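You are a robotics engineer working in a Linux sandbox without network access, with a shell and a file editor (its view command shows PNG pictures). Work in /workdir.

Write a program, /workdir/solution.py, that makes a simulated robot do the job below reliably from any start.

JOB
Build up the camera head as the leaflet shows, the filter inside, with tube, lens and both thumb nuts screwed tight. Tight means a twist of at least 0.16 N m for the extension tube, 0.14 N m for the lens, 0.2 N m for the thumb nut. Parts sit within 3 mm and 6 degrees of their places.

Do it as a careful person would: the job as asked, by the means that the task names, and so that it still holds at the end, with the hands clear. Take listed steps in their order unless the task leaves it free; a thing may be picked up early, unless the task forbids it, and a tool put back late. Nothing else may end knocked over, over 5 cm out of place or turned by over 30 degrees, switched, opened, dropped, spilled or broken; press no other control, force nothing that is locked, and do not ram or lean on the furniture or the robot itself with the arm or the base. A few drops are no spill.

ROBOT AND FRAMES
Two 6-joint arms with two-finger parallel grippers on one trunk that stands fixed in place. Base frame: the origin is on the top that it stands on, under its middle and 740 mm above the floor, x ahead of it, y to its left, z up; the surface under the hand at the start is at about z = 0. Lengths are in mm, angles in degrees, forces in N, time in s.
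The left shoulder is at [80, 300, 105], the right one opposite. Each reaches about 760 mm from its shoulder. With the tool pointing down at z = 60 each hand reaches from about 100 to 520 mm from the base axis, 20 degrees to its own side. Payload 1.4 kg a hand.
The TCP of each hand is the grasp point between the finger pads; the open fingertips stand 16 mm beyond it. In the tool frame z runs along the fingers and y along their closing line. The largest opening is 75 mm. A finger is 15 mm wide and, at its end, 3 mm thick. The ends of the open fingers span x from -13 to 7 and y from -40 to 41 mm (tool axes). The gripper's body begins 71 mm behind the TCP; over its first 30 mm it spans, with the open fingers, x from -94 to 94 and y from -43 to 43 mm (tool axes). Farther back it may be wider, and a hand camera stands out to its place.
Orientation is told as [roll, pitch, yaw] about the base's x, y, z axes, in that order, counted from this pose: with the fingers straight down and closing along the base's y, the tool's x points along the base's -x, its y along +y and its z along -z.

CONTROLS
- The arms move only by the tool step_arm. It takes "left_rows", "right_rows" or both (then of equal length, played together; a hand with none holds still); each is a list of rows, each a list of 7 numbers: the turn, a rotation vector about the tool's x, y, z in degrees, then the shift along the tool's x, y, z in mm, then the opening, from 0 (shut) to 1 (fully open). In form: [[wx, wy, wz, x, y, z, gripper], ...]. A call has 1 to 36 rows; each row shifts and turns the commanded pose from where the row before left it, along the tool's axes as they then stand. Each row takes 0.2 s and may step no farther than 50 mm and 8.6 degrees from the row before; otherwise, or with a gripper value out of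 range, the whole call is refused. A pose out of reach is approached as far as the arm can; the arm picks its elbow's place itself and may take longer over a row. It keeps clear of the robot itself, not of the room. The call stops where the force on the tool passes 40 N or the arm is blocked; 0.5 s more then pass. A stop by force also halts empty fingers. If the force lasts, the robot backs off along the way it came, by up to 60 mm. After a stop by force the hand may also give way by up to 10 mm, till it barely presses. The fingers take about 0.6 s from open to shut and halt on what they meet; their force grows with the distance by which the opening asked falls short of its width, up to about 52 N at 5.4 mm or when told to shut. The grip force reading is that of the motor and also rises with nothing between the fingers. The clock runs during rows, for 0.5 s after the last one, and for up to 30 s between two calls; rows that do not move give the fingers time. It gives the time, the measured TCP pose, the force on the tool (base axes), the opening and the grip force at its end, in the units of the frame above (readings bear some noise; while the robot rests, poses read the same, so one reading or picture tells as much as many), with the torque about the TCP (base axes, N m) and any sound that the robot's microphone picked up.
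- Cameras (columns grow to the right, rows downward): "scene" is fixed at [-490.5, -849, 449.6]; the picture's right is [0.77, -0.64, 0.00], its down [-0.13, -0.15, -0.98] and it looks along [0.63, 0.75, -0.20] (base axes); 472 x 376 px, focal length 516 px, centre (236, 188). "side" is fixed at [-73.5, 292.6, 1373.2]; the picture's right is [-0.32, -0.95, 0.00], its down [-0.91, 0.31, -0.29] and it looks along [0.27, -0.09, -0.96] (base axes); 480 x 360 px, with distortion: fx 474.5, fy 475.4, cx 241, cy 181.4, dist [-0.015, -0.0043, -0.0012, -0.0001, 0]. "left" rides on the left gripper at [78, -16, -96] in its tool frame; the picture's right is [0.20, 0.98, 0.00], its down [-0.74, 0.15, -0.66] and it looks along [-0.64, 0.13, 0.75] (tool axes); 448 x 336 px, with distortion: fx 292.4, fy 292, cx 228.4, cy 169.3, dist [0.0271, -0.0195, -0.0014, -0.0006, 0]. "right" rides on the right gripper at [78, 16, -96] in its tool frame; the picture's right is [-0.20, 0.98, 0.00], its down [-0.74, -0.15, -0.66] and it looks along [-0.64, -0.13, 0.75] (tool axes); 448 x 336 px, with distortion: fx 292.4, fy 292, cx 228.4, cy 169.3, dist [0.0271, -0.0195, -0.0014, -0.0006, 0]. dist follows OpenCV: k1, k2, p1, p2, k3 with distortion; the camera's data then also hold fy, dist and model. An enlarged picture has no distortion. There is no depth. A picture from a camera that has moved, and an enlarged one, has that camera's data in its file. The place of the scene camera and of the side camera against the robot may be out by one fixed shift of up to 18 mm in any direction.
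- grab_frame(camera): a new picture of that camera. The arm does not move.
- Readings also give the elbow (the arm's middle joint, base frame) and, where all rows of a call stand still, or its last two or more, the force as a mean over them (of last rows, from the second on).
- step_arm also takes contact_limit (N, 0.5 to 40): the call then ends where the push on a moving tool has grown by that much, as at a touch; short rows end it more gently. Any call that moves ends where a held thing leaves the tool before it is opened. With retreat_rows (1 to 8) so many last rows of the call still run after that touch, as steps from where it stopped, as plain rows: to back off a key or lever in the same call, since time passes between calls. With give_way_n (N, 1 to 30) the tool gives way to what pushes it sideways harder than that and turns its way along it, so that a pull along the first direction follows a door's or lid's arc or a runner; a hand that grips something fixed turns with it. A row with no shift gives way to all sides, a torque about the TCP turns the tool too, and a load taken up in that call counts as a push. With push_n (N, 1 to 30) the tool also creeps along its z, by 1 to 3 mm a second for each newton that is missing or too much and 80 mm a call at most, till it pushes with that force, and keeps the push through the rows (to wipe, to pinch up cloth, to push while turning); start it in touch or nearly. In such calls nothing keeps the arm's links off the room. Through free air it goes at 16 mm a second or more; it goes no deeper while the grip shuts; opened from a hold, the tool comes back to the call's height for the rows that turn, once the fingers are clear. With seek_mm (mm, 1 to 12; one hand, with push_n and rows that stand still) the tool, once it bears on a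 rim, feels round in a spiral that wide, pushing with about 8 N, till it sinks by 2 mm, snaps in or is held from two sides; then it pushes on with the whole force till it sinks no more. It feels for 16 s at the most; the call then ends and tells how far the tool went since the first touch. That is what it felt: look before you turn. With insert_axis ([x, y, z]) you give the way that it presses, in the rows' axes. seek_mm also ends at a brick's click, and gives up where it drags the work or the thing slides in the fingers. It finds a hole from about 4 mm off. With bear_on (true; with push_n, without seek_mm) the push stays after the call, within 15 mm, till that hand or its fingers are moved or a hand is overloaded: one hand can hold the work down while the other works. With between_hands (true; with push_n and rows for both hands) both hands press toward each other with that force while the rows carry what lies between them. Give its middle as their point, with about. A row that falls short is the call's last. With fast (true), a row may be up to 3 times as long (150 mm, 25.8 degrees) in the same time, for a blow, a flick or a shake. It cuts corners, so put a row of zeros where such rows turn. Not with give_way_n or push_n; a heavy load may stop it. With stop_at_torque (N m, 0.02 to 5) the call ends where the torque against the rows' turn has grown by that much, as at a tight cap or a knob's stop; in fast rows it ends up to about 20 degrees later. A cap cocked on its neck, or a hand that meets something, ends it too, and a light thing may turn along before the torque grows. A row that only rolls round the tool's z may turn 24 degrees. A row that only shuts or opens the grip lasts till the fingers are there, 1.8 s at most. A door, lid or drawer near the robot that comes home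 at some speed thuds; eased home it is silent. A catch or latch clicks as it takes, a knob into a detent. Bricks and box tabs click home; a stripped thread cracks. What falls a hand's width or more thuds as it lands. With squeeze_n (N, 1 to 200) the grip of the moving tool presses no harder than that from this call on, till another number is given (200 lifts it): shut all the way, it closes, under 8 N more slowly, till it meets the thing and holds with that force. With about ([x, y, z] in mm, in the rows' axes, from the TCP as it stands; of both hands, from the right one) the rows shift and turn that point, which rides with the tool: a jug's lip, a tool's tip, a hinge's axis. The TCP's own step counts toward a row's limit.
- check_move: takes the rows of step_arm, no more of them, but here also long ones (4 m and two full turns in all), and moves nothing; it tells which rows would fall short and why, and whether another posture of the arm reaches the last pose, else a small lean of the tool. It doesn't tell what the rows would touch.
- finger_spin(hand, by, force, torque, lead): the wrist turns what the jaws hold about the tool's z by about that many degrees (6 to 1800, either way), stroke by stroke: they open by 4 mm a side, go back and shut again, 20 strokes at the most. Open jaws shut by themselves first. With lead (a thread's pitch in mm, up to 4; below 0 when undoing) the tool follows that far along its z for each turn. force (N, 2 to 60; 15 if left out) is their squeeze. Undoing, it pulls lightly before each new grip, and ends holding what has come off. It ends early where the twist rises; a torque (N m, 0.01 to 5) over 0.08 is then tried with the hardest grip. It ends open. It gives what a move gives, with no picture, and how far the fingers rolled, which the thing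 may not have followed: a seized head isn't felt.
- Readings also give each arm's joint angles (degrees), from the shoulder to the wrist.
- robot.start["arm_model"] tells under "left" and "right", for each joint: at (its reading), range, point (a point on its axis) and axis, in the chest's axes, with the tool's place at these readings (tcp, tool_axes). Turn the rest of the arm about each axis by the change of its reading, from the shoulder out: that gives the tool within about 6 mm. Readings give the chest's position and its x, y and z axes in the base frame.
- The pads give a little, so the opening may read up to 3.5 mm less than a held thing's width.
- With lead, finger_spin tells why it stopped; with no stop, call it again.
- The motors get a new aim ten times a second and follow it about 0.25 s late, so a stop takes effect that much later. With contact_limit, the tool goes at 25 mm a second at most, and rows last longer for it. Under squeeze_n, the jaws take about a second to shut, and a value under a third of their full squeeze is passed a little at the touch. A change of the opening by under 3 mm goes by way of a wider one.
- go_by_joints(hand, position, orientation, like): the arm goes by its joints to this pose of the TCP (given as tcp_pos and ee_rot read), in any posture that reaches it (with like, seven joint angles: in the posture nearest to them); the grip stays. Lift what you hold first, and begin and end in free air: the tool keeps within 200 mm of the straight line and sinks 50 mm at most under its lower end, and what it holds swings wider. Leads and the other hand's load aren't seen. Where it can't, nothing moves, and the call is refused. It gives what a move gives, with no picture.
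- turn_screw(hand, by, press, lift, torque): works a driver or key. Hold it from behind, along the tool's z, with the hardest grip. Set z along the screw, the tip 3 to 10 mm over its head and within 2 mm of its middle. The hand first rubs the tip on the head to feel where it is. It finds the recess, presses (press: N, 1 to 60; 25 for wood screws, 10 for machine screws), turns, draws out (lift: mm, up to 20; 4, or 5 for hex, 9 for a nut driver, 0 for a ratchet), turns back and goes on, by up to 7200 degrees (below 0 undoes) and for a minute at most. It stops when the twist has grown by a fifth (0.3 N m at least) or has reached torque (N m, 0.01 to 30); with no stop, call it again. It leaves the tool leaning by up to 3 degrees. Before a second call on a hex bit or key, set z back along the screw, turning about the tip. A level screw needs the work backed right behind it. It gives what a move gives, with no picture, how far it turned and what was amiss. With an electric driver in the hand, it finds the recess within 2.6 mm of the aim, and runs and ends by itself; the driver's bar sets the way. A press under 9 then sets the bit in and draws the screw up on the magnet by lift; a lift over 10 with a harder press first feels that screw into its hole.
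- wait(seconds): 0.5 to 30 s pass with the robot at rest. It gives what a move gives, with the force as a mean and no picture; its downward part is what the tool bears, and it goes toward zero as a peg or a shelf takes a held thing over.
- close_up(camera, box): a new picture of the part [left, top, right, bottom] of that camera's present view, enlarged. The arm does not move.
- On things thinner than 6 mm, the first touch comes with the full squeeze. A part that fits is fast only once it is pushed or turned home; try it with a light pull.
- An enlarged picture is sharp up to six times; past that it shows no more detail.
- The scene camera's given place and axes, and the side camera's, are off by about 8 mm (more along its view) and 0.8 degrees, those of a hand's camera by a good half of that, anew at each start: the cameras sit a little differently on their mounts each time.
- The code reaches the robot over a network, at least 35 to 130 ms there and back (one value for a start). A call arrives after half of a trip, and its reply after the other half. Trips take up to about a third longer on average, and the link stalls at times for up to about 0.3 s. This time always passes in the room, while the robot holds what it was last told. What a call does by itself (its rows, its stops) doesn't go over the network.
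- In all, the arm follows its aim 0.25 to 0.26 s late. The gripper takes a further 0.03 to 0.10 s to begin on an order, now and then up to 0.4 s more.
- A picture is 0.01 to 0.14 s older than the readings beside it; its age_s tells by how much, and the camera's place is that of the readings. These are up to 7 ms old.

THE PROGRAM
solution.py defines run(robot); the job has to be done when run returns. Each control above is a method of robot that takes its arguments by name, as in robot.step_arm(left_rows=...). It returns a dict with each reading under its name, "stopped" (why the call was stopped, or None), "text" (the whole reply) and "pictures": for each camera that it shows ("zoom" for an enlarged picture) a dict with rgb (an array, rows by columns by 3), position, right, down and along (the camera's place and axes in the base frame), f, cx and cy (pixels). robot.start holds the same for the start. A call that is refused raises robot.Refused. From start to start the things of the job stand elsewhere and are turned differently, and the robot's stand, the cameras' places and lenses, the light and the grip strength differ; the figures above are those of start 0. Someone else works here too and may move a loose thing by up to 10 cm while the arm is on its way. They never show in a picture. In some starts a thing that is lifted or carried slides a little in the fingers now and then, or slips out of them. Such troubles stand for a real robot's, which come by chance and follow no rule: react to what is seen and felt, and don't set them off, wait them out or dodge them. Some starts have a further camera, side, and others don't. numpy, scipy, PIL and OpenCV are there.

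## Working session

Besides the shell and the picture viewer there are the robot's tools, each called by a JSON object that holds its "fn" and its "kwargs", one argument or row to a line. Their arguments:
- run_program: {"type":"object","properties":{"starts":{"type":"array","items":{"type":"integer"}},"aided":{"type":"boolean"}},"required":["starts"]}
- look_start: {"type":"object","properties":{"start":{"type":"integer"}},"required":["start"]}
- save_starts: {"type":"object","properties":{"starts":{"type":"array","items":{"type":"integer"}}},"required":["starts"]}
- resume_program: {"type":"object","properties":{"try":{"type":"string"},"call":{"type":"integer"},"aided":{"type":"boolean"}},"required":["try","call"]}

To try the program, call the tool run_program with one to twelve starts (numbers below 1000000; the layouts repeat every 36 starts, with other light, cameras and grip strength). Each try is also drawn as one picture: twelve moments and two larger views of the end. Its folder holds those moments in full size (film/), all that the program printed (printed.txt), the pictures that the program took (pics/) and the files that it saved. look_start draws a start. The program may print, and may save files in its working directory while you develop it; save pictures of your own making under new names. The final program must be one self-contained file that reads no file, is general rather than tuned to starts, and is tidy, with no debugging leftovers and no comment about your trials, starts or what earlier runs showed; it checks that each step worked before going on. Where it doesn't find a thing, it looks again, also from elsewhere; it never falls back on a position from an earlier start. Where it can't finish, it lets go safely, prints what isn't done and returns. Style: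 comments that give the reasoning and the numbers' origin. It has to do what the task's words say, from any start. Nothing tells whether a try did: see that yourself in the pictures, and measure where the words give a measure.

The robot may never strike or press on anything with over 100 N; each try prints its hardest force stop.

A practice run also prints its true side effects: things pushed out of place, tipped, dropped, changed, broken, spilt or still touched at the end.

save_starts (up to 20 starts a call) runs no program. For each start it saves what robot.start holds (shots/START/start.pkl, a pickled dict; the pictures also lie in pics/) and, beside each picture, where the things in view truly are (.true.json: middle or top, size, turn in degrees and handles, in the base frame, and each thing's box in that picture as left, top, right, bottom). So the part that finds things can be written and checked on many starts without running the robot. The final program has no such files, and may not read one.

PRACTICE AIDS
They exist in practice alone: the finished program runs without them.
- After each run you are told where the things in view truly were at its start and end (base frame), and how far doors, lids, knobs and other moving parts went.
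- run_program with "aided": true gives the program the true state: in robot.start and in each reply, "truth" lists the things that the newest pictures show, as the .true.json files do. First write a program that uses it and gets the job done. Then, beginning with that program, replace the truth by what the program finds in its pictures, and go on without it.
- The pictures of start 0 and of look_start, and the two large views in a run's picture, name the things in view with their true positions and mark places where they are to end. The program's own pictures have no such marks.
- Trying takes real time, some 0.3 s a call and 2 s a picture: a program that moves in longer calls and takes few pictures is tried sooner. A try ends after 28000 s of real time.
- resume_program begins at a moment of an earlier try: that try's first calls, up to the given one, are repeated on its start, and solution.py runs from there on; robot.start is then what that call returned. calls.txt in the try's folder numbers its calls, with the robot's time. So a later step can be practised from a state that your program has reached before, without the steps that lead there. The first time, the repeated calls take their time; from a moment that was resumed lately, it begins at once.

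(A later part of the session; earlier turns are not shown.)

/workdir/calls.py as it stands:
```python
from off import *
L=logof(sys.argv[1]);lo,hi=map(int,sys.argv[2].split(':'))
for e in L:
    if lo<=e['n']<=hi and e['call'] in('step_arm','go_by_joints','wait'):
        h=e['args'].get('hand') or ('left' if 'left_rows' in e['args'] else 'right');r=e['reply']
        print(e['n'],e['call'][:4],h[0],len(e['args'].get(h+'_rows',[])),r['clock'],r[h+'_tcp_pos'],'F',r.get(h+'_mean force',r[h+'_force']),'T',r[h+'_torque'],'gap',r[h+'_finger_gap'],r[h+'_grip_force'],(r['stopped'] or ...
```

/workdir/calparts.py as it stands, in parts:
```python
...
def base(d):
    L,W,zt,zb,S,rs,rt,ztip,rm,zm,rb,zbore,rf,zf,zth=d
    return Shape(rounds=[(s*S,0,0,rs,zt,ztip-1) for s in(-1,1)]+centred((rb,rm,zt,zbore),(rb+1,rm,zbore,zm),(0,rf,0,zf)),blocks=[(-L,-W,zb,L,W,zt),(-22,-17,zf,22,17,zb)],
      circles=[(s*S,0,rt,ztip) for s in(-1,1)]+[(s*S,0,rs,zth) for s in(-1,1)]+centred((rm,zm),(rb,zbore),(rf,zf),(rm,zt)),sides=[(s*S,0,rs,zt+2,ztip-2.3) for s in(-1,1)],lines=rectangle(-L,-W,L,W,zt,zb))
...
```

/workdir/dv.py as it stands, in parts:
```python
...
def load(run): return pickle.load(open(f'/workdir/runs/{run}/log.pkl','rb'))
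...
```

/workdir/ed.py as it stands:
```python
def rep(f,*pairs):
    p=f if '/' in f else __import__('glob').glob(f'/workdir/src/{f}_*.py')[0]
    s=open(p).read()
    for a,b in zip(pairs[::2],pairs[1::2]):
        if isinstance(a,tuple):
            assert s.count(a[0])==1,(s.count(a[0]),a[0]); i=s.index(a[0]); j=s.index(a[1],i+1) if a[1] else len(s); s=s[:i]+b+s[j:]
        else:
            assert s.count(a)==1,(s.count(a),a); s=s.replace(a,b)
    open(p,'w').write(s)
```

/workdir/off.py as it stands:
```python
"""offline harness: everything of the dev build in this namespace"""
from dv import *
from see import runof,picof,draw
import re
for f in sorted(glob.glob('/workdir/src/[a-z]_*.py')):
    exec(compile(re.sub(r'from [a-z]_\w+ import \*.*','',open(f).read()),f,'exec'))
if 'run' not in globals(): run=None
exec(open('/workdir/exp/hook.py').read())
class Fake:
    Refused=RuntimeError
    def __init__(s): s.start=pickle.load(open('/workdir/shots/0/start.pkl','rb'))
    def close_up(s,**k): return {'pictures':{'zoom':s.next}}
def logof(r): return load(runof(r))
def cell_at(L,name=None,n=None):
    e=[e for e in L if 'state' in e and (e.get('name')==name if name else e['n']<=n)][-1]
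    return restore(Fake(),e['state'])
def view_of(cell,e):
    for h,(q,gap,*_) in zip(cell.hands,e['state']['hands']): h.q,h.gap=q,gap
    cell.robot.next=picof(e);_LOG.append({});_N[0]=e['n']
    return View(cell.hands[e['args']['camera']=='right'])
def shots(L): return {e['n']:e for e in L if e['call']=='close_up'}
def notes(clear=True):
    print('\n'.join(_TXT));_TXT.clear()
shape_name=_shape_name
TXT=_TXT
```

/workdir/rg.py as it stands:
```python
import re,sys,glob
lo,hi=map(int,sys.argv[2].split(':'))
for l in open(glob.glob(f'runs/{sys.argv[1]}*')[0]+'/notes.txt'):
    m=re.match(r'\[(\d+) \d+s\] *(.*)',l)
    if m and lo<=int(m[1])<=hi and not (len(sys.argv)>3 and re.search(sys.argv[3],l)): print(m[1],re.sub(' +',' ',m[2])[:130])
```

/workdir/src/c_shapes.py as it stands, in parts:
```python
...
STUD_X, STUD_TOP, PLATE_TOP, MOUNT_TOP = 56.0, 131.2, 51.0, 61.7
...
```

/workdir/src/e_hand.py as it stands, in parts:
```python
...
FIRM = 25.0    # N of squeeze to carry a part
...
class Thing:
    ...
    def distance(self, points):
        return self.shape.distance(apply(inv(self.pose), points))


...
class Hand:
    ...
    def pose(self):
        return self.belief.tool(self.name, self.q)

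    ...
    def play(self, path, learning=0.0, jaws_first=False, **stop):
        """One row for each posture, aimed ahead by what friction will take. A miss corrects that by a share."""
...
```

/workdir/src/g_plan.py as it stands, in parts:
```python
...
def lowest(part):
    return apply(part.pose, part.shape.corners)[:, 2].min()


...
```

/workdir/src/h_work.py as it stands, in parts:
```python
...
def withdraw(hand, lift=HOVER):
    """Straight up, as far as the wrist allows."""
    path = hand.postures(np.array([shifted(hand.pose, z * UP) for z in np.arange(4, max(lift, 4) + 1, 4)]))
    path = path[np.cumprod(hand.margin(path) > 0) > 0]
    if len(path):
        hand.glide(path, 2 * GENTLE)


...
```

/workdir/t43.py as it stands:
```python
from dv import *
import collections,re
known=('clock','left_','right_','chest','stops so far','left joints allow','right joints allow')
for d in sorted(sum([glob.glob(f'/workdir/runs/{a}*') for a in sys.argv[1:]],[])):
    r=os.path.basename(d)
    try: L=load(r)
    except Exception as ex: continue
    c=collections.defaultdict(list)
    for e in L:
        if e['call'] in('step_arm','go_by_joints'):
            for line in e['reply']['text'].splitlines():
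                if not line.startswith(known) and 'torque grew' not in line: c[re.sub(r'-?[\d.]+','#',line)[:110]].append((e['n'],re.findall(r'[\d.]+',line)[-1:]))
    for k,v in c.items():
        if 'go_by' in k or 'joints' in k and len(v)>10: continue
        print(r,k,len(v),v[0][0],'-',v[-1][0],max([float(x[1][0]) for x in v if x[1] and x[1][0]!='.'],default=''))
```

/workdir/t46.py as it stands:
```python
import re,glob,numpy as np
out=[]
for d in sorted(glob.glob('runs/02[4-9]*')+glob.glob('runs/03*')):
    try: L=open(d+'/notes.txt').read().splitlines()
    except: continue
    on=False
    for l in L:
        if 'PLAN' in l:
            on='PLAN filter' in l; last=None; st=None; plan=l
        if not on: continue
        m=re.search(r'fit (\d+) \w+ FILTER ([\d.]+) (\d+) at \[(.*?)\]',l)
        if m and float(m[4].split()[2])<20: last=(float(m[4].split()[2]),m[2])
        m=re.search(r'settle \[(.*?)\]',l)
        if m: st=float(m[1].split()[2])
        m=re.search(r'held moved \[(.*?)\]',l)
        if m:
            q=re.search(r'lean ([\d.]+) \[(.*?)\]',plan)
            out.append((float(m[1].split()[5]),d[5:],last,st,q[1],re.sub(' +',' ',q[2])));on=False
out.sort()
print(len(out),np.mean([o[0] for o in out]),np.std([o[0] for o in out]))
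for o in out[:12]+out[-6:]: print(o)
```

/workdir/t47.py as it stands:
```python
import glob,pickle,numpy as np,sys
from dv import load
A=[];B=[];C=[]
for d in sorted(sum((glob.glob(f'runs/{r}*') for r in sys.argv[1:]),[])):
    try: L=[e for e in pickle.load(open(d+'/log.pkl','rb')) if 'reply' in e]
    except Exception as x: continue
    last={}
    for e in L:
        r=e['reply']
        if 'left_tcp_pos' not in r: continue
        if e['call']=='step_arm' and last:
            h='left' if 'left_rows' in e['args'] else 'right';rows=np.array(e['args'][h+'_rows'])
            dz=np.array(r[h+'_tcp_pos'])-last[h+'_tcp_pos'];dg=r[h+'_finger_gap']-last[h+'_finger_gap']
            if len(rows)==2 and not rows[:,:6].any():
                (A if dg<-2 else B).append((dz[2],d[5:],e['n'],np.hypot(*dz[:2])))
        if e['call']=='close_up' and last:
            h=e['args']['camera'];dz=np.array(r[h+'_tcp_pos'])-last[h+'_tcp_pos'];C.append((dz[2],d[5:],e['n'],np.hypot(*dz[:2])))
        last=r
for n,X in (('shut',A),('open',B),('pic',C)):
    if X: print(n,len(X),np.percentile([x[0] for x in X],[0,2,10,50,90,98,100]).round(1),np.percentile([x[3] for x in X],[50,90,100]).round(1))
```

```bash
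cd /workdir && python3 - <<'E'
from ed import rep
rep('e','''    def set_jaws(self, opening, squeeze=FIRM):
''','''    def ease_off(self):
        """Takes the aim back to where the arm is, so that it neither pushes nor creeps on."""
        self.play([self.q])

    def set_jaws(self, opening, squeeze=FIRM):
''')
rep('h','''    hand.set_jaws(0)
    check_grip''','''    hand.ease_off()
    hand.set_jaws(0)
    check_grip''',
'''    hand.play([hand.q])   # takes the push off
''','''    hand.ease_off()
''','''        self.hand.play([self.hand.q])   # takes the twist off
''','''        self.hand.ease_off()
''','''    height = hand.pose[2, 3]
    withdraw(hand, 10)
    if hand.pose[2, 3] > height + 3:   # else it has caught on its thread, and stays there
''','''    height, on_base = hand.pose[2, 3], hand.cell.base.distance(hand.load.middle) < 35 and lowest(hand.load) > PLATE_TOP
    withdraw(hand, 10)
    if hand.pose[2, 3] > height + 3 or not on_base:   # else it has caught on its thread, and stays there
''')
E
grep -n "set_jaws(" src/*.py; python3 build.py exp/none.py
```

```text
src/e_hand.py:278:    def set_jaws(self, opening, squeeze=FIRM):
src/h_work.py:69:    hand.set_jaws(0)
src/h_work.py:215:    hand.set_jaws(part.kind.width + LOOSE)
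src/h_work.py:274:                hand.set_jaws(self.kind.width + LOOSE)
src/i_job.py:100:                hand.set_jaws(hand.gap + LOOSE if hand.opening < hand.gap - 1 else hand.gap)
2084 lines
```

{"fn": "run_program", "kwargs": {
  "starts": [40279,491051,784340,848265,233,514896,318243,289249,310045,147925,275740,680036]
}}

```text
start 40279: the program ran to its end; ended at 1647 s after 683 calls; force stops 0; side effects: none; picture: runs/036_start40279/film.png
truly, at the start (base frame, mm): red filter middle [208.0, 116.0, 5.0], turned -178.0 degrees; ring light middle [195.0, -18.0, 8.0], turned 0.0 degrees; spacer middle [147.0, 240.0, 28.0], turned 43.0 degrees; spacer middle [166.0, 123.0, 7.0], turned 153.0 degrees; extension tube middle [377.0, 24.0, 9.0], turned -9.0 degrees; lens middle [355.0, 380.0, 25.0], turned -117.0 degrees; thumb nut middle [133.0, -92.0, 8.0], turned -57.0 degrees; thumb nut middle [198.0, 56.0, 8.0], turned 68.0 degrees; optics board middle [360.0, 309.0, 11.0], turned -98.0 degrees; light rest middle [360.0, -120.0, 6.0], turned -90.0 degrees; leaflet middle [570.0, 15.0, 133.0], turned -95.0 degrees; box of nitrile gloves middle [640.0, 630.0, 33.0], turned -86.0 degrees
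truly, at the end (base frame, mm): red filter middle [320.0, 100.0, 59.0], turned 93.0 degrees; ring light middle [320.0, 100.0, 116.0], turned -90.0 degrees; spacer middle [320.0, 156.0, 80.0], turned -165.0 degrees; spacer middle [320.0, 44.0, 80.0], turned 82.0 degrees; extension tube middle [320.0, 100.0, 65.0], turned -97.0 degrees; lens middle [320.0, 100.0, 88.0], turned -124.0 degrees; thumb nut middle [320.0, 156.0, 125.0], turned 43.0 degrees; thumb nut middle [320.0, 44.0, 125.0], turned 24.0 degrees; optics board middle [362.0, 308.0, 11.0], turned -98.0 degrees
the left arm stopped in row 8 (left hand): the held thing left the tool; the commanded pose is now the measured one; trying again
the spacer does not show where it was put; trying again
[683 1647s] end real 1346.35 cpu 130.48

start 491051: the program ran to its end; ended at 1527 s after 626 calls; force stops 0; side effects: none; picture: runs/036_start491051/film.png
truly, at the start (base frame, mm): red filter middle [460.0, 414.0, 5.0], turned 70.0 degrees; ring light middle [419.0, -45.0, 8.0], turned -159.0 degrees; spacer middle [263.0, 368.0, 28.0], turned -168.0 degrees; spacer middle [287.0, 287.0, 28.0], turned -162.0 degrees; extension tube middle [208.0, 239.0, 9.0], turned -176.0 degrees; lens middle [469.0, 358.0, 19.0], turned -154.0 degrees; thumb nut middle [499.0, 241.0, 8.0], turned 13.0 degrees; thumb nut middle [305.0, 57.0, 8.0], turned -48.0 degrees; optics board middle [370.0, 470.0, 11.0], turned -90.0 degrees; leaflet middle [662.0, 295.0, 133.0], turned -83.0 degrees; light rest middle [371.0, 30.0, 6.0], turned -97.0 degrees
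truly, at the end (base frame, mm): red filter middle [370.0, 250.0, 59.0], turned 13.0 degrees; ring light middle [370.0, 250.0, 116.0], turned -90.0 degrees; spacer middle [371.0, 306.0, 80.0], turned -178.0 degrees; spacer middle [370.0, 194.0, 80.0], turned 157.0 degrees; extension tube middle [370.0, 250.0, 65.0], turned -106.0 degrees; lens middle [370.0, 250.0, 88.0], turned -149.0 degrees; thumb nut middle [370.0, 194.0, 125.0], turned 25.0 degrees; thumb nut middle [370.0, 306.0, 125.0], turned -84.0 degrees; optics board middle [370.0, 470.0, 11.0], turned -90.0 degrees
[626 1527s] end real 1258.18 cpu 114.19

start 784340: the program ran to its end; ended at 1493 s after 606 calls; force stops 0; side effects: none; picture: runs/036_start784340/film.png
truly, at the start (base frame, mm): red filter middle [339.0, 558.0, 5.0], turned -169.0 degrees; ring light middle [488.0, -61.0, 15.0], turned 110.0 degrees; spacer middle [420.0, 520.0, 28.0], turned -162.0 degrees; spacer middle [541.0, 215.0, 28.0], turned -53.0 degrees; extension tube middle [305.0, 233.0, 9.0], turned 57.0 degrees; lens middle [471.0, 186.0, 19.0], turned 3.0 degrees; thumb nut middle [224.0, -185.0, 8.0], turned -119.0 degrees; thumb nut middle [251.0, -135.0, 8.0], turned 45.0 degrees; optics board middle [370.0, 370.0, 11.0], turned -90.0 degrees; light rest middle [456.0, -49.0, 6.0], turned -123.0 degrees; leaflet middle [677.0, 183.0, 133.0], turned -90.0 degrees
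truly, at the end (base frame, mm): red filter middle [370.0, 150.0, 59.0], turned 25.0 degrees; ring light middle [370.0, 150.0, 116.0], turned 90.0 degrees; spacer middle [370.0, 206.0, 80.0], turned 158.0 degrees; spacer middle [370.0, 94.0, 80.0], turned -92.0 degrees; extension tube middle [370.0, 150.0, 65.0], turned 42.0 degrees; lens middle [370.0, 150.0, 88.0], turned 8.0 degrees; thumb nut middle [370.0, 206.0, 125.0], turned 27.0 degrees; thumb nut middle [370.0, 94.0, 125.0], turned 32.0 degrees; optics board middle [370.0, 370.0, 11.0], turned -90.0 degrees
[606 1493s] end real 1252.89 cpu 117.00

start 848265: the program ran to its end; ended at 1602 s after 639 calls; force stops 0; side effects: none; picture: runs/036_start848265/film.png
truly, at the start (base frame, mm): red filter middle [277.0, 186.0, 11.0], turned -94.0 degrees; ring light middle [342.0, -498.0, 15.0], turned 85.0 degrees; spacer middle [452.0, -81.0, 28.0], turned 41.0 degrees; spacer middle [262.0, -52.0, 28.0], turned -2.0 degrees; extension tube middle [327.0, -65.0, 9.0], turned -179.0 degrees; lens middle [535.0, 180.0, 19.0], turned 15.0 degrees; thumb nut middle [156.0, -107.0, 8.0], turned 15.0 degrees; thumb nut middle [443.0, -172.0, 8.0], turned -109.0 degrees; light rest middle [332.0, -394.0, 6.0], turned -78.0 degrees; optics board middle [330.0, 114.0, 11.0], turned -90.0 degrees; leaflet middle [644.0, -121.0, 133.0], turned -82.0 degrees; box of nitrile gloves middle [690.0, 380.0, 33.0], turned -86.0 degrees
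truly, at the end (base frame, mm): red filter middle [370.0, -150.0, 59.0], turned -23.0 degrees; ring light middle [370.0, -150.0, 116.0], turned -90.0 degrees; spacer middle [370.0, -206.0, 80.0], turned 63.0 degrees; spacer middle [371.0, -94.0, 80.0], turned 39.0 degrees; extension tube middle [370.0, -150.0, 65.0], turned 12.0 degrees; lens middle [370.0, -150.0, 88.0], turned 21.0 degrees; thumb nut middle [370.0, -94.0, 125.0], turned -2.0 degrees; thumb nut middle [370.0, -206.0, 125.0], turned 75.0 degrees; light rest middle [332.0, -394.0, 6.0], turned -78.0 degrees; optics board middle [330.0, 114.0, 11.0], turned -90.0 degrees
[639 1602s] end real 1335.48 cpu 139.99

start 233: the program ran to its end; ended at 1619 s after 688 calls; force stops 0; side effects: none; picture: runs/036_start233/film.png
truly, at the start (base frame, mm): red filter middle [431.0, 589.0, 5.0], turned 9.0 degrees; ring light middle [384.0, 124.0, 16.0], turned 55.0 degrees; spacer middle [407.0, 509.0, 28.0], turned -127.0 degrees; spacer middle [274.0, 433.0, 34.0], turned 46.0 degrees; extension tube middle [203.0, 178.0, 9.0], turned -95.0 degrees; lens middle [305.0, 276.0, 19.0], turned 144.0 degrees; thumb nut middle [351.0, -136.0, 8.0], turned 178.0 degrees; thumb nut middle [286.0, 126.0, 8.0], turned -11.0 degrees; optics board middle [304.0, 430.0, 11.0], turned -85.0 degrees; light rest middle [357.0, 44.0, 6.0], turned -98.0 degrees
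truly, at the end (base frame, mm): red filter middle [370.0, 200.0, 59.0], turned -53.0 degrees; ring light middle [370.0, 200.0, 116.0], turned -90.0 degrees; spacer middle [370.0, 256.0, 80.0], turned -136.0 degrees; spacer middle [371.0, 144.0, 80.0], turned 56.0 degrees; extension tube middle [370.0, 200.0, 65.0], turned 145.0 degrees; lens middle [370.0, 200.0, 88.0], turned 144.0 degrees; thumb nut middle [370.0, 256.0, 125.0], turned -176.0 degrees; thumb nut middle [370.0, 144.0, 125.0], turned 40.0 degrees; optics board middle [304.0, 430.0, 11.0], turned -85.0 degrees
the lens is not where it was; trying again
[688 1619s] end real 1368.16 cpu 148.69

start 514896: the program ran to its end; ended at 1561 s after 671 calls; force stops 0; side effects: none; picture: runs/036_start514896/film.png
truly, at the start (base frame, mm): red filter middle [318.0, 350.0, 5.0], turned -116.0 degrees; ring light middle [334.0, -74.0, 8.0], turned -178.0 degrees; spacer middle [495.0, 285.0, 28.0], turned 34.0 degrees; spacer middle [399.0, 511.0, 34.0], turned 4.0 degrees; extension tube middle [450.0, 344.0, 9.0], turned -22.0 degrees; lens middle [289.0, 198.0, 19.0], turned 60.0 degrees; thumb nut middle [279.0, 261.0, 8.0], turned 47.0 degrees; thumb nut middle [213.0, 171.0, 8.0], turned 42.0 degrees; optics board middle [435.0, 490.0, 11.0], turned -70.0 degrees; leaflet middle [647.0, 240.0, 133.0], turned -88.0 degrees; light rest middle [410.0, 30.0, 6.0], turned -90.0 degrees
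truly, at the end (base frame, mm): red filter middle [370.0, 250.0, 59.0], turned 49.0 degrees; ring light middle [370.0, 250.0, 116.0], turned 90.0 degrees; spacer middle [371.0, 194.0, 80.0], turned -47.0 degrees; spacer middle [371.0, 306.0, 80.0], turned 24.0 degrees; extension tube middle [370.0, 250.0, 65.0], turned -21.0 degrees; lens middle [370.0, 250.0, 88.0], turned 13.0 degrees; thumb nut middle [370.0, 194.0, 125.0], turned 49.0 degrees; thumb nut middle [370.0, 306.0, 125.0], turned 120.0 degrees; optics board middle [435.0, 490.0, 11.0], turned -70.0 degrees
the lens is not where it was; trying again
[671 1561s] end real 1318.55 cpu 114.92

start 318243: the program ran to its end; ended at 1546 s after 640 calls; force stops 0; side effects: none; picture: runs/036_start318243/film.png
truly, at the start (base frame, mm): red filter middle [256.0, 261.0, 5.0], turned 85.0 degrees; ring light middle [254.0, -67.0, 8.0], turned 0.0 degrees; spacer middle [434.0, 133.0, 28.0], turned -97.0 degrees; spacer middle [302.0, 72.0, 28.0], turned 104.0 degrees; extension tube middle [275.0, 8.0, 9.0], turned -65.0 degrees; lens middle [429.0, -72.0, 19.0], turned -118.0 degrees; thumb nut middle [295.0, -296.0, 8.0], turned 106.0 degrees; thumb nut middle [335.0, -178.0, 8.0], turned 172.0 degrees; optics board middle [370.0, 270.0, 11.0], turned -90.0 degrees; light rest middle [410.0, -170.0, 6.0], turned -90.0 degrees; leaflet middle [653.0, 66.0, 133.0], turned -81.0 degrees; box of nitrile gloves middle [690.0, 580.0, 33.0], turned -86.0 degrees
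truly, at the end (base frame, mm): red filter middle [370.0, 50.0, 59.0], turned -63.0 degrees; ring light middle [370.0, 50.0, 116.0], turned -90.0 degrees; spacer middle [371.0, 106.0, 80.0], turned -46.0 degrees; spacer middle [370.0, -6.0, 80.0], turned 143.0 degrees; extension tube middle [370.0, 50.0, 65.0], turned -144.0 degrees; lens middle [370.0, 50.0, 88.0], turned -117.0 degrees; thumb nut middle [370.0, 106.0, 125.0], turned 173.0 degrees; thumb nut middle [370.0, -6.0, 125.0], turned -117.0 degrees; optics board middle [370.0, 270.0, 11.0], turned -90.0 degrees; light rest middle [410.0, -170.0, 6.0], turned -90.0 degrees
[640 1546s] end real 1293.25 cpu 121.70

start 289249: the program ran to its end; ended at 1551 s after 640 calls; force stops 0; side effects: none; picture: runs/036_start289249/film.png
truly, at the start (base frame, mm): red filter middle [420.0, 204.0, 5.0], turned -80.0 degrees; ring light middle [230.0, -179.0, 8.0], turned 160.0 degrees; spacer middle [268.0, -25.0, 28.0], turned -137.0 degrees; spacer middle [334.0, 70.0, 34.0], turned -70.0 degrees; extension tube middle [195.0, 49.0, 9.0], turned 147.0 degrees; lens middle [473.0, 39.0, 19.0], turned 164.0 degrees; thumb nut middle [381.0, -52.0, 8.0], turned 131.0 degrees; thumb nut middle [311.0, -337.0, 8.0], turned 107.0 degrees; light rest middle [410.0, -370.0, 6.0], turned -90.0 degrees; optics board middle [370.0, 70.0, 11.0], turned -90.0 degrees; leaflet middle [619.0, -139.0, 133.0], turned -90.0 degrees; box of nitrile gloves middle [690.0, 380.0, 33.0], turned -86.0 degrees
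truly, at the end (base frame, mm): red filter middle [370.0, -150.0, 59.0], turned -2.0 degrees; ring light middle [370.0, -150.0, 116.0], turned -90.0 degrees; spacer middle [370.0, -206.0, 80.0], turned -96.0 degrees; spacer middle [370.0, -94.0, 80.0], turned -80.0 degrees; extension tube middle [370.0, -150.0, 65.0], turned 102.0 degrees; lens middle [370.0, -150.0, 88.0], turned -164.0 degrees; thumb nut middle [370.0, -94.0, 125.0], turned 101.0 degrees; thumb nut middle [370.0, -206.0, 125.0], turned 149.0 degrees; light rest middle [410.0, -370.0, 6.0], turned -90.0 degrees
[640 1551s] end real 1320.86 cpu 136.56

start 310045: the program ran to its end; ended at 1613 s after 694 calls; force stops 0; side effects: none; picture: runs/036_start310045/film.png
truly, at the start (base frame, mm): red filter middle [368.0, 76.0, 5.0], turned 81.0 degrees; ring light middle [252.0, -320.0, 17.0], turned -164.0 degrees; spacer middle [317.0, 92.0, 28.0], turned 136.0 degrees; spacer middle [256.0, 78.0, 28.0], turned 76.0 degrees; extension tube middle [224.0, -89.0, 9.0], turned -176.0 degrees; lens middle [169.0, 92.0, 19.0], turned 72.0 degrees; thumb nut middle [424.0, -98.0, 8.0], turned -118.0 degrees; thumb nut middle [281.0, 32.0, 8.0], turned -43.0 degrees; optics board middle [320.0, 220.0, 11.0], turned -90.0 degrees; light rest middle [295.0, -269.0, 6.0], turned -107.0 degrees; leaflet middle [606.0, -107.0, 133.0], turned -98.0 degrees; box of nitrile gloves middle [640.0, 530.0, 33.0], turned -86.0 degrees
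truly, at the end (base frame, mm): red filter middle [320.0, 0.0, 59.0], turned -147.0 degrees; ring light middle [320.0, 0.0, 116.0], turned 90.0 degrees; spacer middle [320.0, -56.0, 80.0], turned 167.0 degrees; spacer middle [320.0, 56.0, 80.0], turned 38.0 degrees; extension tube middle [320.0, 0.0, 65.0], turned -114.0 degrees; lens middle [320.0, 0.0, 88.0], turned -165.0 degrees; thumb nut middle [320.0, 56.0, 125.0], turned -127.0 degrees; thumb nut middle [320.0, -56.0, 125.0], turned -83.0 degrees; light rest middle [295.0, -269.0, 6.0], turned -107.0 degrees; optics board middle [320.0, 220.0, 11.0], turned -90.0 degrees
[694 1613s] end real 1351.09 cpu 130.36

start 147925: the program ran to its end; ended at 1563 s after 659 calls; force stops 0; side effects: none; picture: runs/036_start147925/film.png
truly, at the start (base frame, mm): red filter middle [508.0, -21.0, 5.0], turned 168.0 degrees; ring light middle [260.0, -314.0, 8.0], turned -34.0 degrees; spacer middle [377.0, -25.0, 28.0], turned 166.0 degrees; spacer middle [442.0, -117.0, 28.0], turned -48.0 degrees; extension tube middle [249.0, 158.0, 13.0], turned -174.0 degrees; lens middle [513.0, -249.0, 19.0], turned -73.0 degrees; thumb nut middle [303.0, -156.0, 8.0], turned -73.0 degrees; thumb nut middle [498.0, -432.0, 8.0], turned 169.0 degrees; light rest middle [331.0, -289.0, 6.0], turned -57.0 degrees; optics board middle [330.0, 112.0, 11.0], turned -78.0 degrees; leaflet middle [671.0, -200.0, 133.0], turned -87.0 degrees; box of nitrile gloves middle [690.0, 380.0, 33.0], turned -86.0 degrees
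truly, at the end (base frame, mm): red filter middle [370.0, -150.0, 59.0], turned -85.0 degrees; ring light middle [370.0, -150.0, 116.0], turned 90.0 degrees; spacer middle [371.0, -94.0, 80.0], turned -147.0 degrees; spacer middle [370.0, -206.0, 80.0], turned -100.0 degrees; extension tube middle [370.0, -150.0, 65.0], turned 144.0 degrees; lens middle [370.0, -150.0, 88.0], turned -65.0 degrees; thumb nut middle [370.0, -206.0, 125.0], turned -129.0 degrees; thumb nut middle [370.0, -94.0, 125.0], turned 168.0 degrees; light rest middle [331.0, -289.0, 6.0], turned -57.0 degrees; optics board middle [330.0, 112.0, 11.0], turned -78.0 degrees
the lens is not where it was; trying again
[659 1563s] end real 1292.70 cpu 118.06

start 275740: the program ran to its end; ended at 1657 s after 689 calls; force stops 0; side effects: none; picture: runs/036_start275740/film.png
truly, at the start (base frame, mm): red filter middle [434.0, 202.0, 5.0], turned -138.0 degrees; ring light middle [384.0, -86.0, 16.0], turned 113.0 degrees; spacer middle [156.0, 134.0, 28.0], turned 49.0 degrees; spacer middle [430.0, 76.0, 28.0], turned -172.0 degrees; extension tube middle [256.0, 140.0, 9.0], turned -51.0 degrees; lens middle [441.0, 338.0, 16.0], turned -112.0 degrees; thumb nut middle [360.0, 188.0, 8.0], turned 70.0 degrees; thumb nut middle [158.0, -124.0, 8.0], turned 108.0 degrees; optics board middle [331.0, 346.0, 11.0], turned -113.0 degrees; light rest middle [403.0, -120.0, 6.0], turned -105.0 degrees; leaflet middle [605.0, 131.0, 133.0], turned -90.0 degrees; box of nitrile gloves middle [640.0, 630.0, 33.0], turned -86.0 degrees
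truly, at the end (base frame, mm): red filter middle [320.0, 100.0, 59.0], turned -128.0 degrees; ring light middle [320.0, 100.0, 116.0], turned 90.0 degrees; spacer middle [320.0, 156.0, 80.0], turned 9.0 degrees; spacer middle [320.0, 44.0, 80.0], turned 109.0 degrees; extension tube middle [320.0, 100.0, 65.0], turned -131.0 degrees; lens middle [320.0, 100.0, 88.0], turned 147.0 degrees; thumb nut middle [320.0, 44.0, 125.0], turned 171.0 degrees; thumb nut middle [320.0, 156.0, 125.0], turned 81.0 degrees; optics board middle [331.0, 346.0, 11.0], turned -113.0 degrees; light rest middle [403.0, -120.0, 6.0], turned -105.0 degrees
the lens is not where it was; trying again
[689 1657s] end real 1389.94 cpu 174.14

start 680036: the program ran to its end; ended at 1513 s after 629 calls; force stops 0; side effects: none; picture: runs/036_start680036/film.png
truly, at the start (base frame, mm): red filter middle [357.0, -10.0, 11.0], turned -45.0 degrees; ring light middle [230.0, -132.0, 8.0], turned 138.0 degrees; spacer middle [135.0, 185.0, 28.0], turned 148.0 degrees; spacer middle [440.0, -142.0, 28.0], turned -26.0 degrees; extension tube middle [379.0, 84.0, 13.0], turned 155.0 degrees; lens middle [432.0, -9.0, 19.0], turned 105.0 degrees; thumb nut middle [194.0, -206.0, 8.0], turned 167.0 degrees; thumb nut middle [352.0, -280.0, 8.0], turned -112.0 degrees; optics board middle [328.0, 165.0, 11.0], turned -54.0 degrees; light rest middle [316.0, -166.0, 6.0], turned -69.0 degrees; leaflet middle [580.0, -29.0, 133.0], turned -86.0 degrees; box of nitrile gloves middle [640.0, 530.0, 33.0], turned -86.0 degrees
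truly, at the end (base frame, mm): red filter middle [320.0, 0.0, 59.0], turned -134.0 degrees; ring light middle [320.0, 0.0, 116.0], turned 90.0 degrees; spacer middle [320.0, 56.0, 80.0], turned 87.0 degrees; spacer middle [320.0, -56.0, 80.0], turned 16.0 degrees; extension tube middle [320.0, 0.0, 65.0], turned 173.0 degrees; lens middle [320.0, 0.0, 88.0], turned 124.0 degrees; thumb nut middle [320.0, -56.0, 125.0], turned -139.0 degrees; thumb nut middle [320.0, 56.0, 125.0], turned -23.0 degrees; optics board middle [328.0, 165.0, 11.0], turned -54.0 degrees; light rest middle [316.0, -166.0, 6.0], turned -69.0 degrees
[629 1513s] end real 1295.87 cpu 123.94
```

```bash
cd /workdir && python3 t47.py 036; sed -i "s/glob.glob('runs\/02\[4-9\]\*')+glob.glob('runs\/03\*')/glob.glob('runs\/03[6-9]*')+glob.glob('runs\/04*')/" t46.py; python3 t46.py | head -4; python3 t43.py 036 | cut -c1-160; ./sm 036_start40279 | cut -c1-150
```

```text
shut 100 [-1.3 -0.2 -0.1  0.   0.1  1.2  2.2] [0.2 0.5 1.5]
open 350 [-2.  -0.5 -0.2  0.   0.5  2.4  3.5] [0.3 0.8 3.1]
14 -0.13642857142857143 0.6405311093466236
(-1.39, '036_start40279', (-0.7, '0.92'), 0.68, '0.00', ' 46. 2. 127. 47. 88. 40.')
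(-0.72, '036_start289249', (-0.3, '0.94'), 0.64, '0.00', ' 61. 6. 122. 51. 89. 64.')
(-0.61, '036_start848265', (-0.6, '0.93'), 0.32, '0.00', '68. 25. 97. 57. 89. 30.')
036_start40279 stopped in row # (left hand): the held thing left the tool; the commanded pose is now the measured one 1 261 - 261 8.0
105 plans [left, 2.57, right, 2.39]
105 PLAN filter left True lean 0 [46 2 127 47 88 40.] [45 17 95 63 88 -50.]
145 PUT [0.7 0.23 -0.42] 0.50
148 plans [left, 2.94, right, 2.65]
148 PLAN extension tube left True lean 5 [39 36 78 57 92 42.] [42 14 97 60 85 -42.]
186 PUT [-0.22 -0.08 1.85] 0.33
189 STROKES left 25 216 144.00
249 plans [left, 2.93, right, -7.73]
249 PLAN lens left True lean 5 [-22 19 102 59 86 22.] [50 6 103 66 93 -105.]
262 TROUBLE the left arm stopped in row 8 left hand: the held thing left the tool; the commanded pose is now the measured one
295 plans [left, 2.06, right, -7.73]
295 PLAN lens left True lean 70 [4 30 93 65 108 -29.] [56 -31 159 -18 122 10.]
324 PUT [0.48 0.87 1.39] 0.68
327 STROKES left 5 312 152.00
370 plans [left, 2.36, right, -7.97]
370 PLAN spacer left True lean 50 [39 -24 150 37 49 -76.] [74 11 122 36 138 -104.]
404 PUT [-0.16 -0.66 1.16] 0.27
408 plans [left, 0.98, right, -8.04]
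408 PLAN spacer left True lean 35 [47 9 128 74 90 -9.] [2 -11 132 47 54 100.]
451 TROUBLE the spacer does not show where it was put
460 plans [left, 2.82, right, 2.67]
460 PLAN ring light left True lean 20 [72 17 106 49 107 77.] [37 2 100 58 74 -46.]
488 PUT [-0.24 0.83 0.38] 0.43
491 plans [left, 2.81, right, 2.77]
491 PLAN thumb nut left True lean 15 [63 0 126 34 92 11.] [46 13 84 63 87 -8.]
520 PUT [0.18 0.39 6.39] 0.30
523 STROKES left 15 304 144.00
586 plans [left, 2.84, right, 2.7]
586 PLAN thumb nut left True lean 15 [81 30 87 58 72 -96.] [30 -2 101 61 85 -14.]
616 PUT [-0.24 0.02 6.8] 0.15
619 STROKES left 10 320 160.00
```

```bash
cd /workdir && python3 rg.py 036_start40279 436:458 'settle' | head -30; python3 calls.py 036_start40279 296:306 | cut -c1-120; python3 see.py 036_start40279 451 -r
```

```text
437 fit 437 left BASE 0.86 164 at [312.3 113.2 -0.6] tilt 0.55 moved [ 0.1 -0.4 -0.6] | learn True chi 2
438 fit 438 left SPACER 0.96 133 at [309.2 169.2 133.8] tilt 0.25 moved [ 0. -0. -0.]
438 held moved [ 0.01 -0.01 0. 0. 0. 0.01]
438 OFFER [-0.28 0.05 2.6 ] askew [-0.07 0.24 0.09]
438 CHECKPOINT offered spacer
439 LOWER [-0.17 0.26 77.67] [-3.0, -0.3, -3.4]
440 LOWER [-0.37 0.18 72.95] [-1.5, 0.9, -1.5]
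441 LOWER [ 0.43 0.2 61.88] [2.3, -1.2, 1.8]
442 LOWER [ 0.12 0.99 41.85] [-1.1, 0.2, 2.4]
443 LOWER [-0.25 0.71 21.61] [0.9, -0.4, 2.1]
444 LOWER [0.1 0.84 2.84] [-0.3, 0.7, 2.8]
445 LOWER [-0.29 0.62 1.33] [-3.2, -0.1, 1.2]
446 LOWER [-1.47 0.74 1.17] [-3.7, 0.9, 4.6]
447 LOWER [-1.86 0.88 1.13] [-5.3, 1.5, 5.1]
448 fit 448 left SPACER 0.92 93 at [306.7 167. 52.4] tilt 2.92 moved [-1.8 -0.6 -0.3]
448 held moved [-1.54 0.13 -1.06 -0.03 1.88 0.32]
448 DOWN [-2.33 2.7 0.86]
451 fit 451 left SPACER 0.89 79 at [302.2 170.1 53. ] tilt 7.37 moved [-4.6 3. -0. ]
451 TROUBLE the spacer does not show where it was put
457 fit 457 left BASE 0.92 103 at [311.1 112.3 0.7] tilt 0.12 moved [-1.1 -1.3 0.7] | learn True chi 4
458 fit 458 left SPACER 0.97 88 at [311. 169.7 51.6] tilt 1.02 moved [1.8 0.2 0.1]
458 CHECKPOINT set 4
458 CHECKPOINT done 4
296 step l 28 621.4 [376.3, 350.3, 72.5] F [-4.5, 0.9, -0.2] T [-0.05, 0.03, 0.05] gap 48.6 0.1 
298 step l 5 623.3 [382.0, 352.6, 53.7] F [-0.5, 0.4, 1.7] T [-0.06, 0.04, 0.04] gap 48.6 0.1 
300 step l 2 624.6 [380.1, 352.6, 54.4] F [0.1, 0.7, 0.3] T [-0.02, -0.02, 0.0] gap 48.6 0.0 
301 step l 9 627.0 [380.8, 353.0, 29.0] F [0.7, 0.5, 1.9] T [-0.05, 0.04, -0.02] gap 48.6 0.0 
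303 step l 2 628.4 [381.2, 353.1, 27.6] F [-2.2, 0.6, 1.5] T [-0.01, 0.06, 0.0] gap 48.6 0.0 
304 step l 2 629.4 [381.2, 353.0, 28.0] F [-0.8, 0.4, -0.3] T [0.03, 0.02, -0.03] gap 48.6 0.1 
305 step l 2 631.0 [381.1, 352.9, 28.1] F [-1.82, 0.14, 0.02] T [0.05, -0.05, -0.01] gap 31.4 25.1 
306 step l 8 633.2 [383.4, 352.3, 71.2] F [0.1, -0.4, -2.6] T [0.04, -0.1, -0.01] gap 31.4 25.0 
```

View /workdir/runs/036_start40279/film.png

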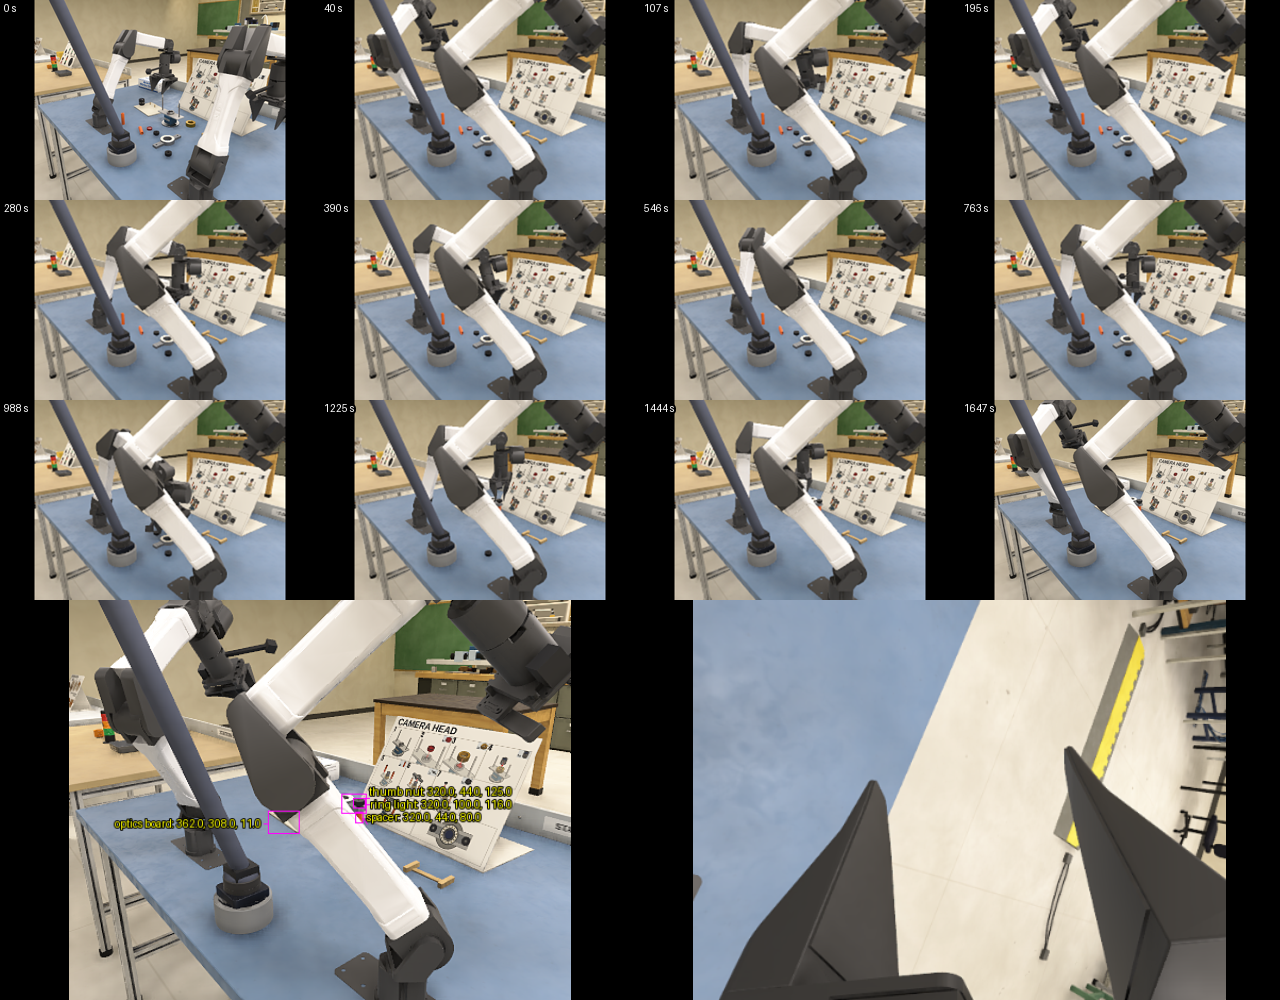

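```bash
cd /workdir && python3 - <<'E'
import random,glob
used={int(d.split('start')[1]) for d in glob.glob('runs/*start*')}
last={n%36 for n in [40279,491051,784340,848265,233,514896,318243,289249,310045,147925,275740,680036]}
random.seed(77)
rest=[l for l in range(36) if l not in last];random.shuffle(rest)
allv=rest+sorted(last)
nums=[l+36*random.randrange(100,27000) for l in allv]
assert not used&set(nums)
print(nums[:12]);print(nums[12:24]);print(nums[24:])
print([random.randrange(1000,999999) for _ in range(24)])
E
```

```text
[219335, 394639, 382845, 141966, 106418, 653571, 922240, 310742, 633498, 557604, 245396, 269731]
[229750, 88415, 99076, 239681, 826078, 664322, 519845, 705882, 834382, 639117, 93615, 121368]
[948961, 838047, 876176, 253739, 880249, 391552, 107117, 115584, 684133, 547699, 97196, 925593]
[823280, 565106, 112648, 286132, 467362, 658529, 815577, 965406, 579870, 128381, 369483, 983361, 556454, 60133, 869417, 885060, 810260, 424700, 788541, 611813, 992813, 636009, 557760, 260842]
```

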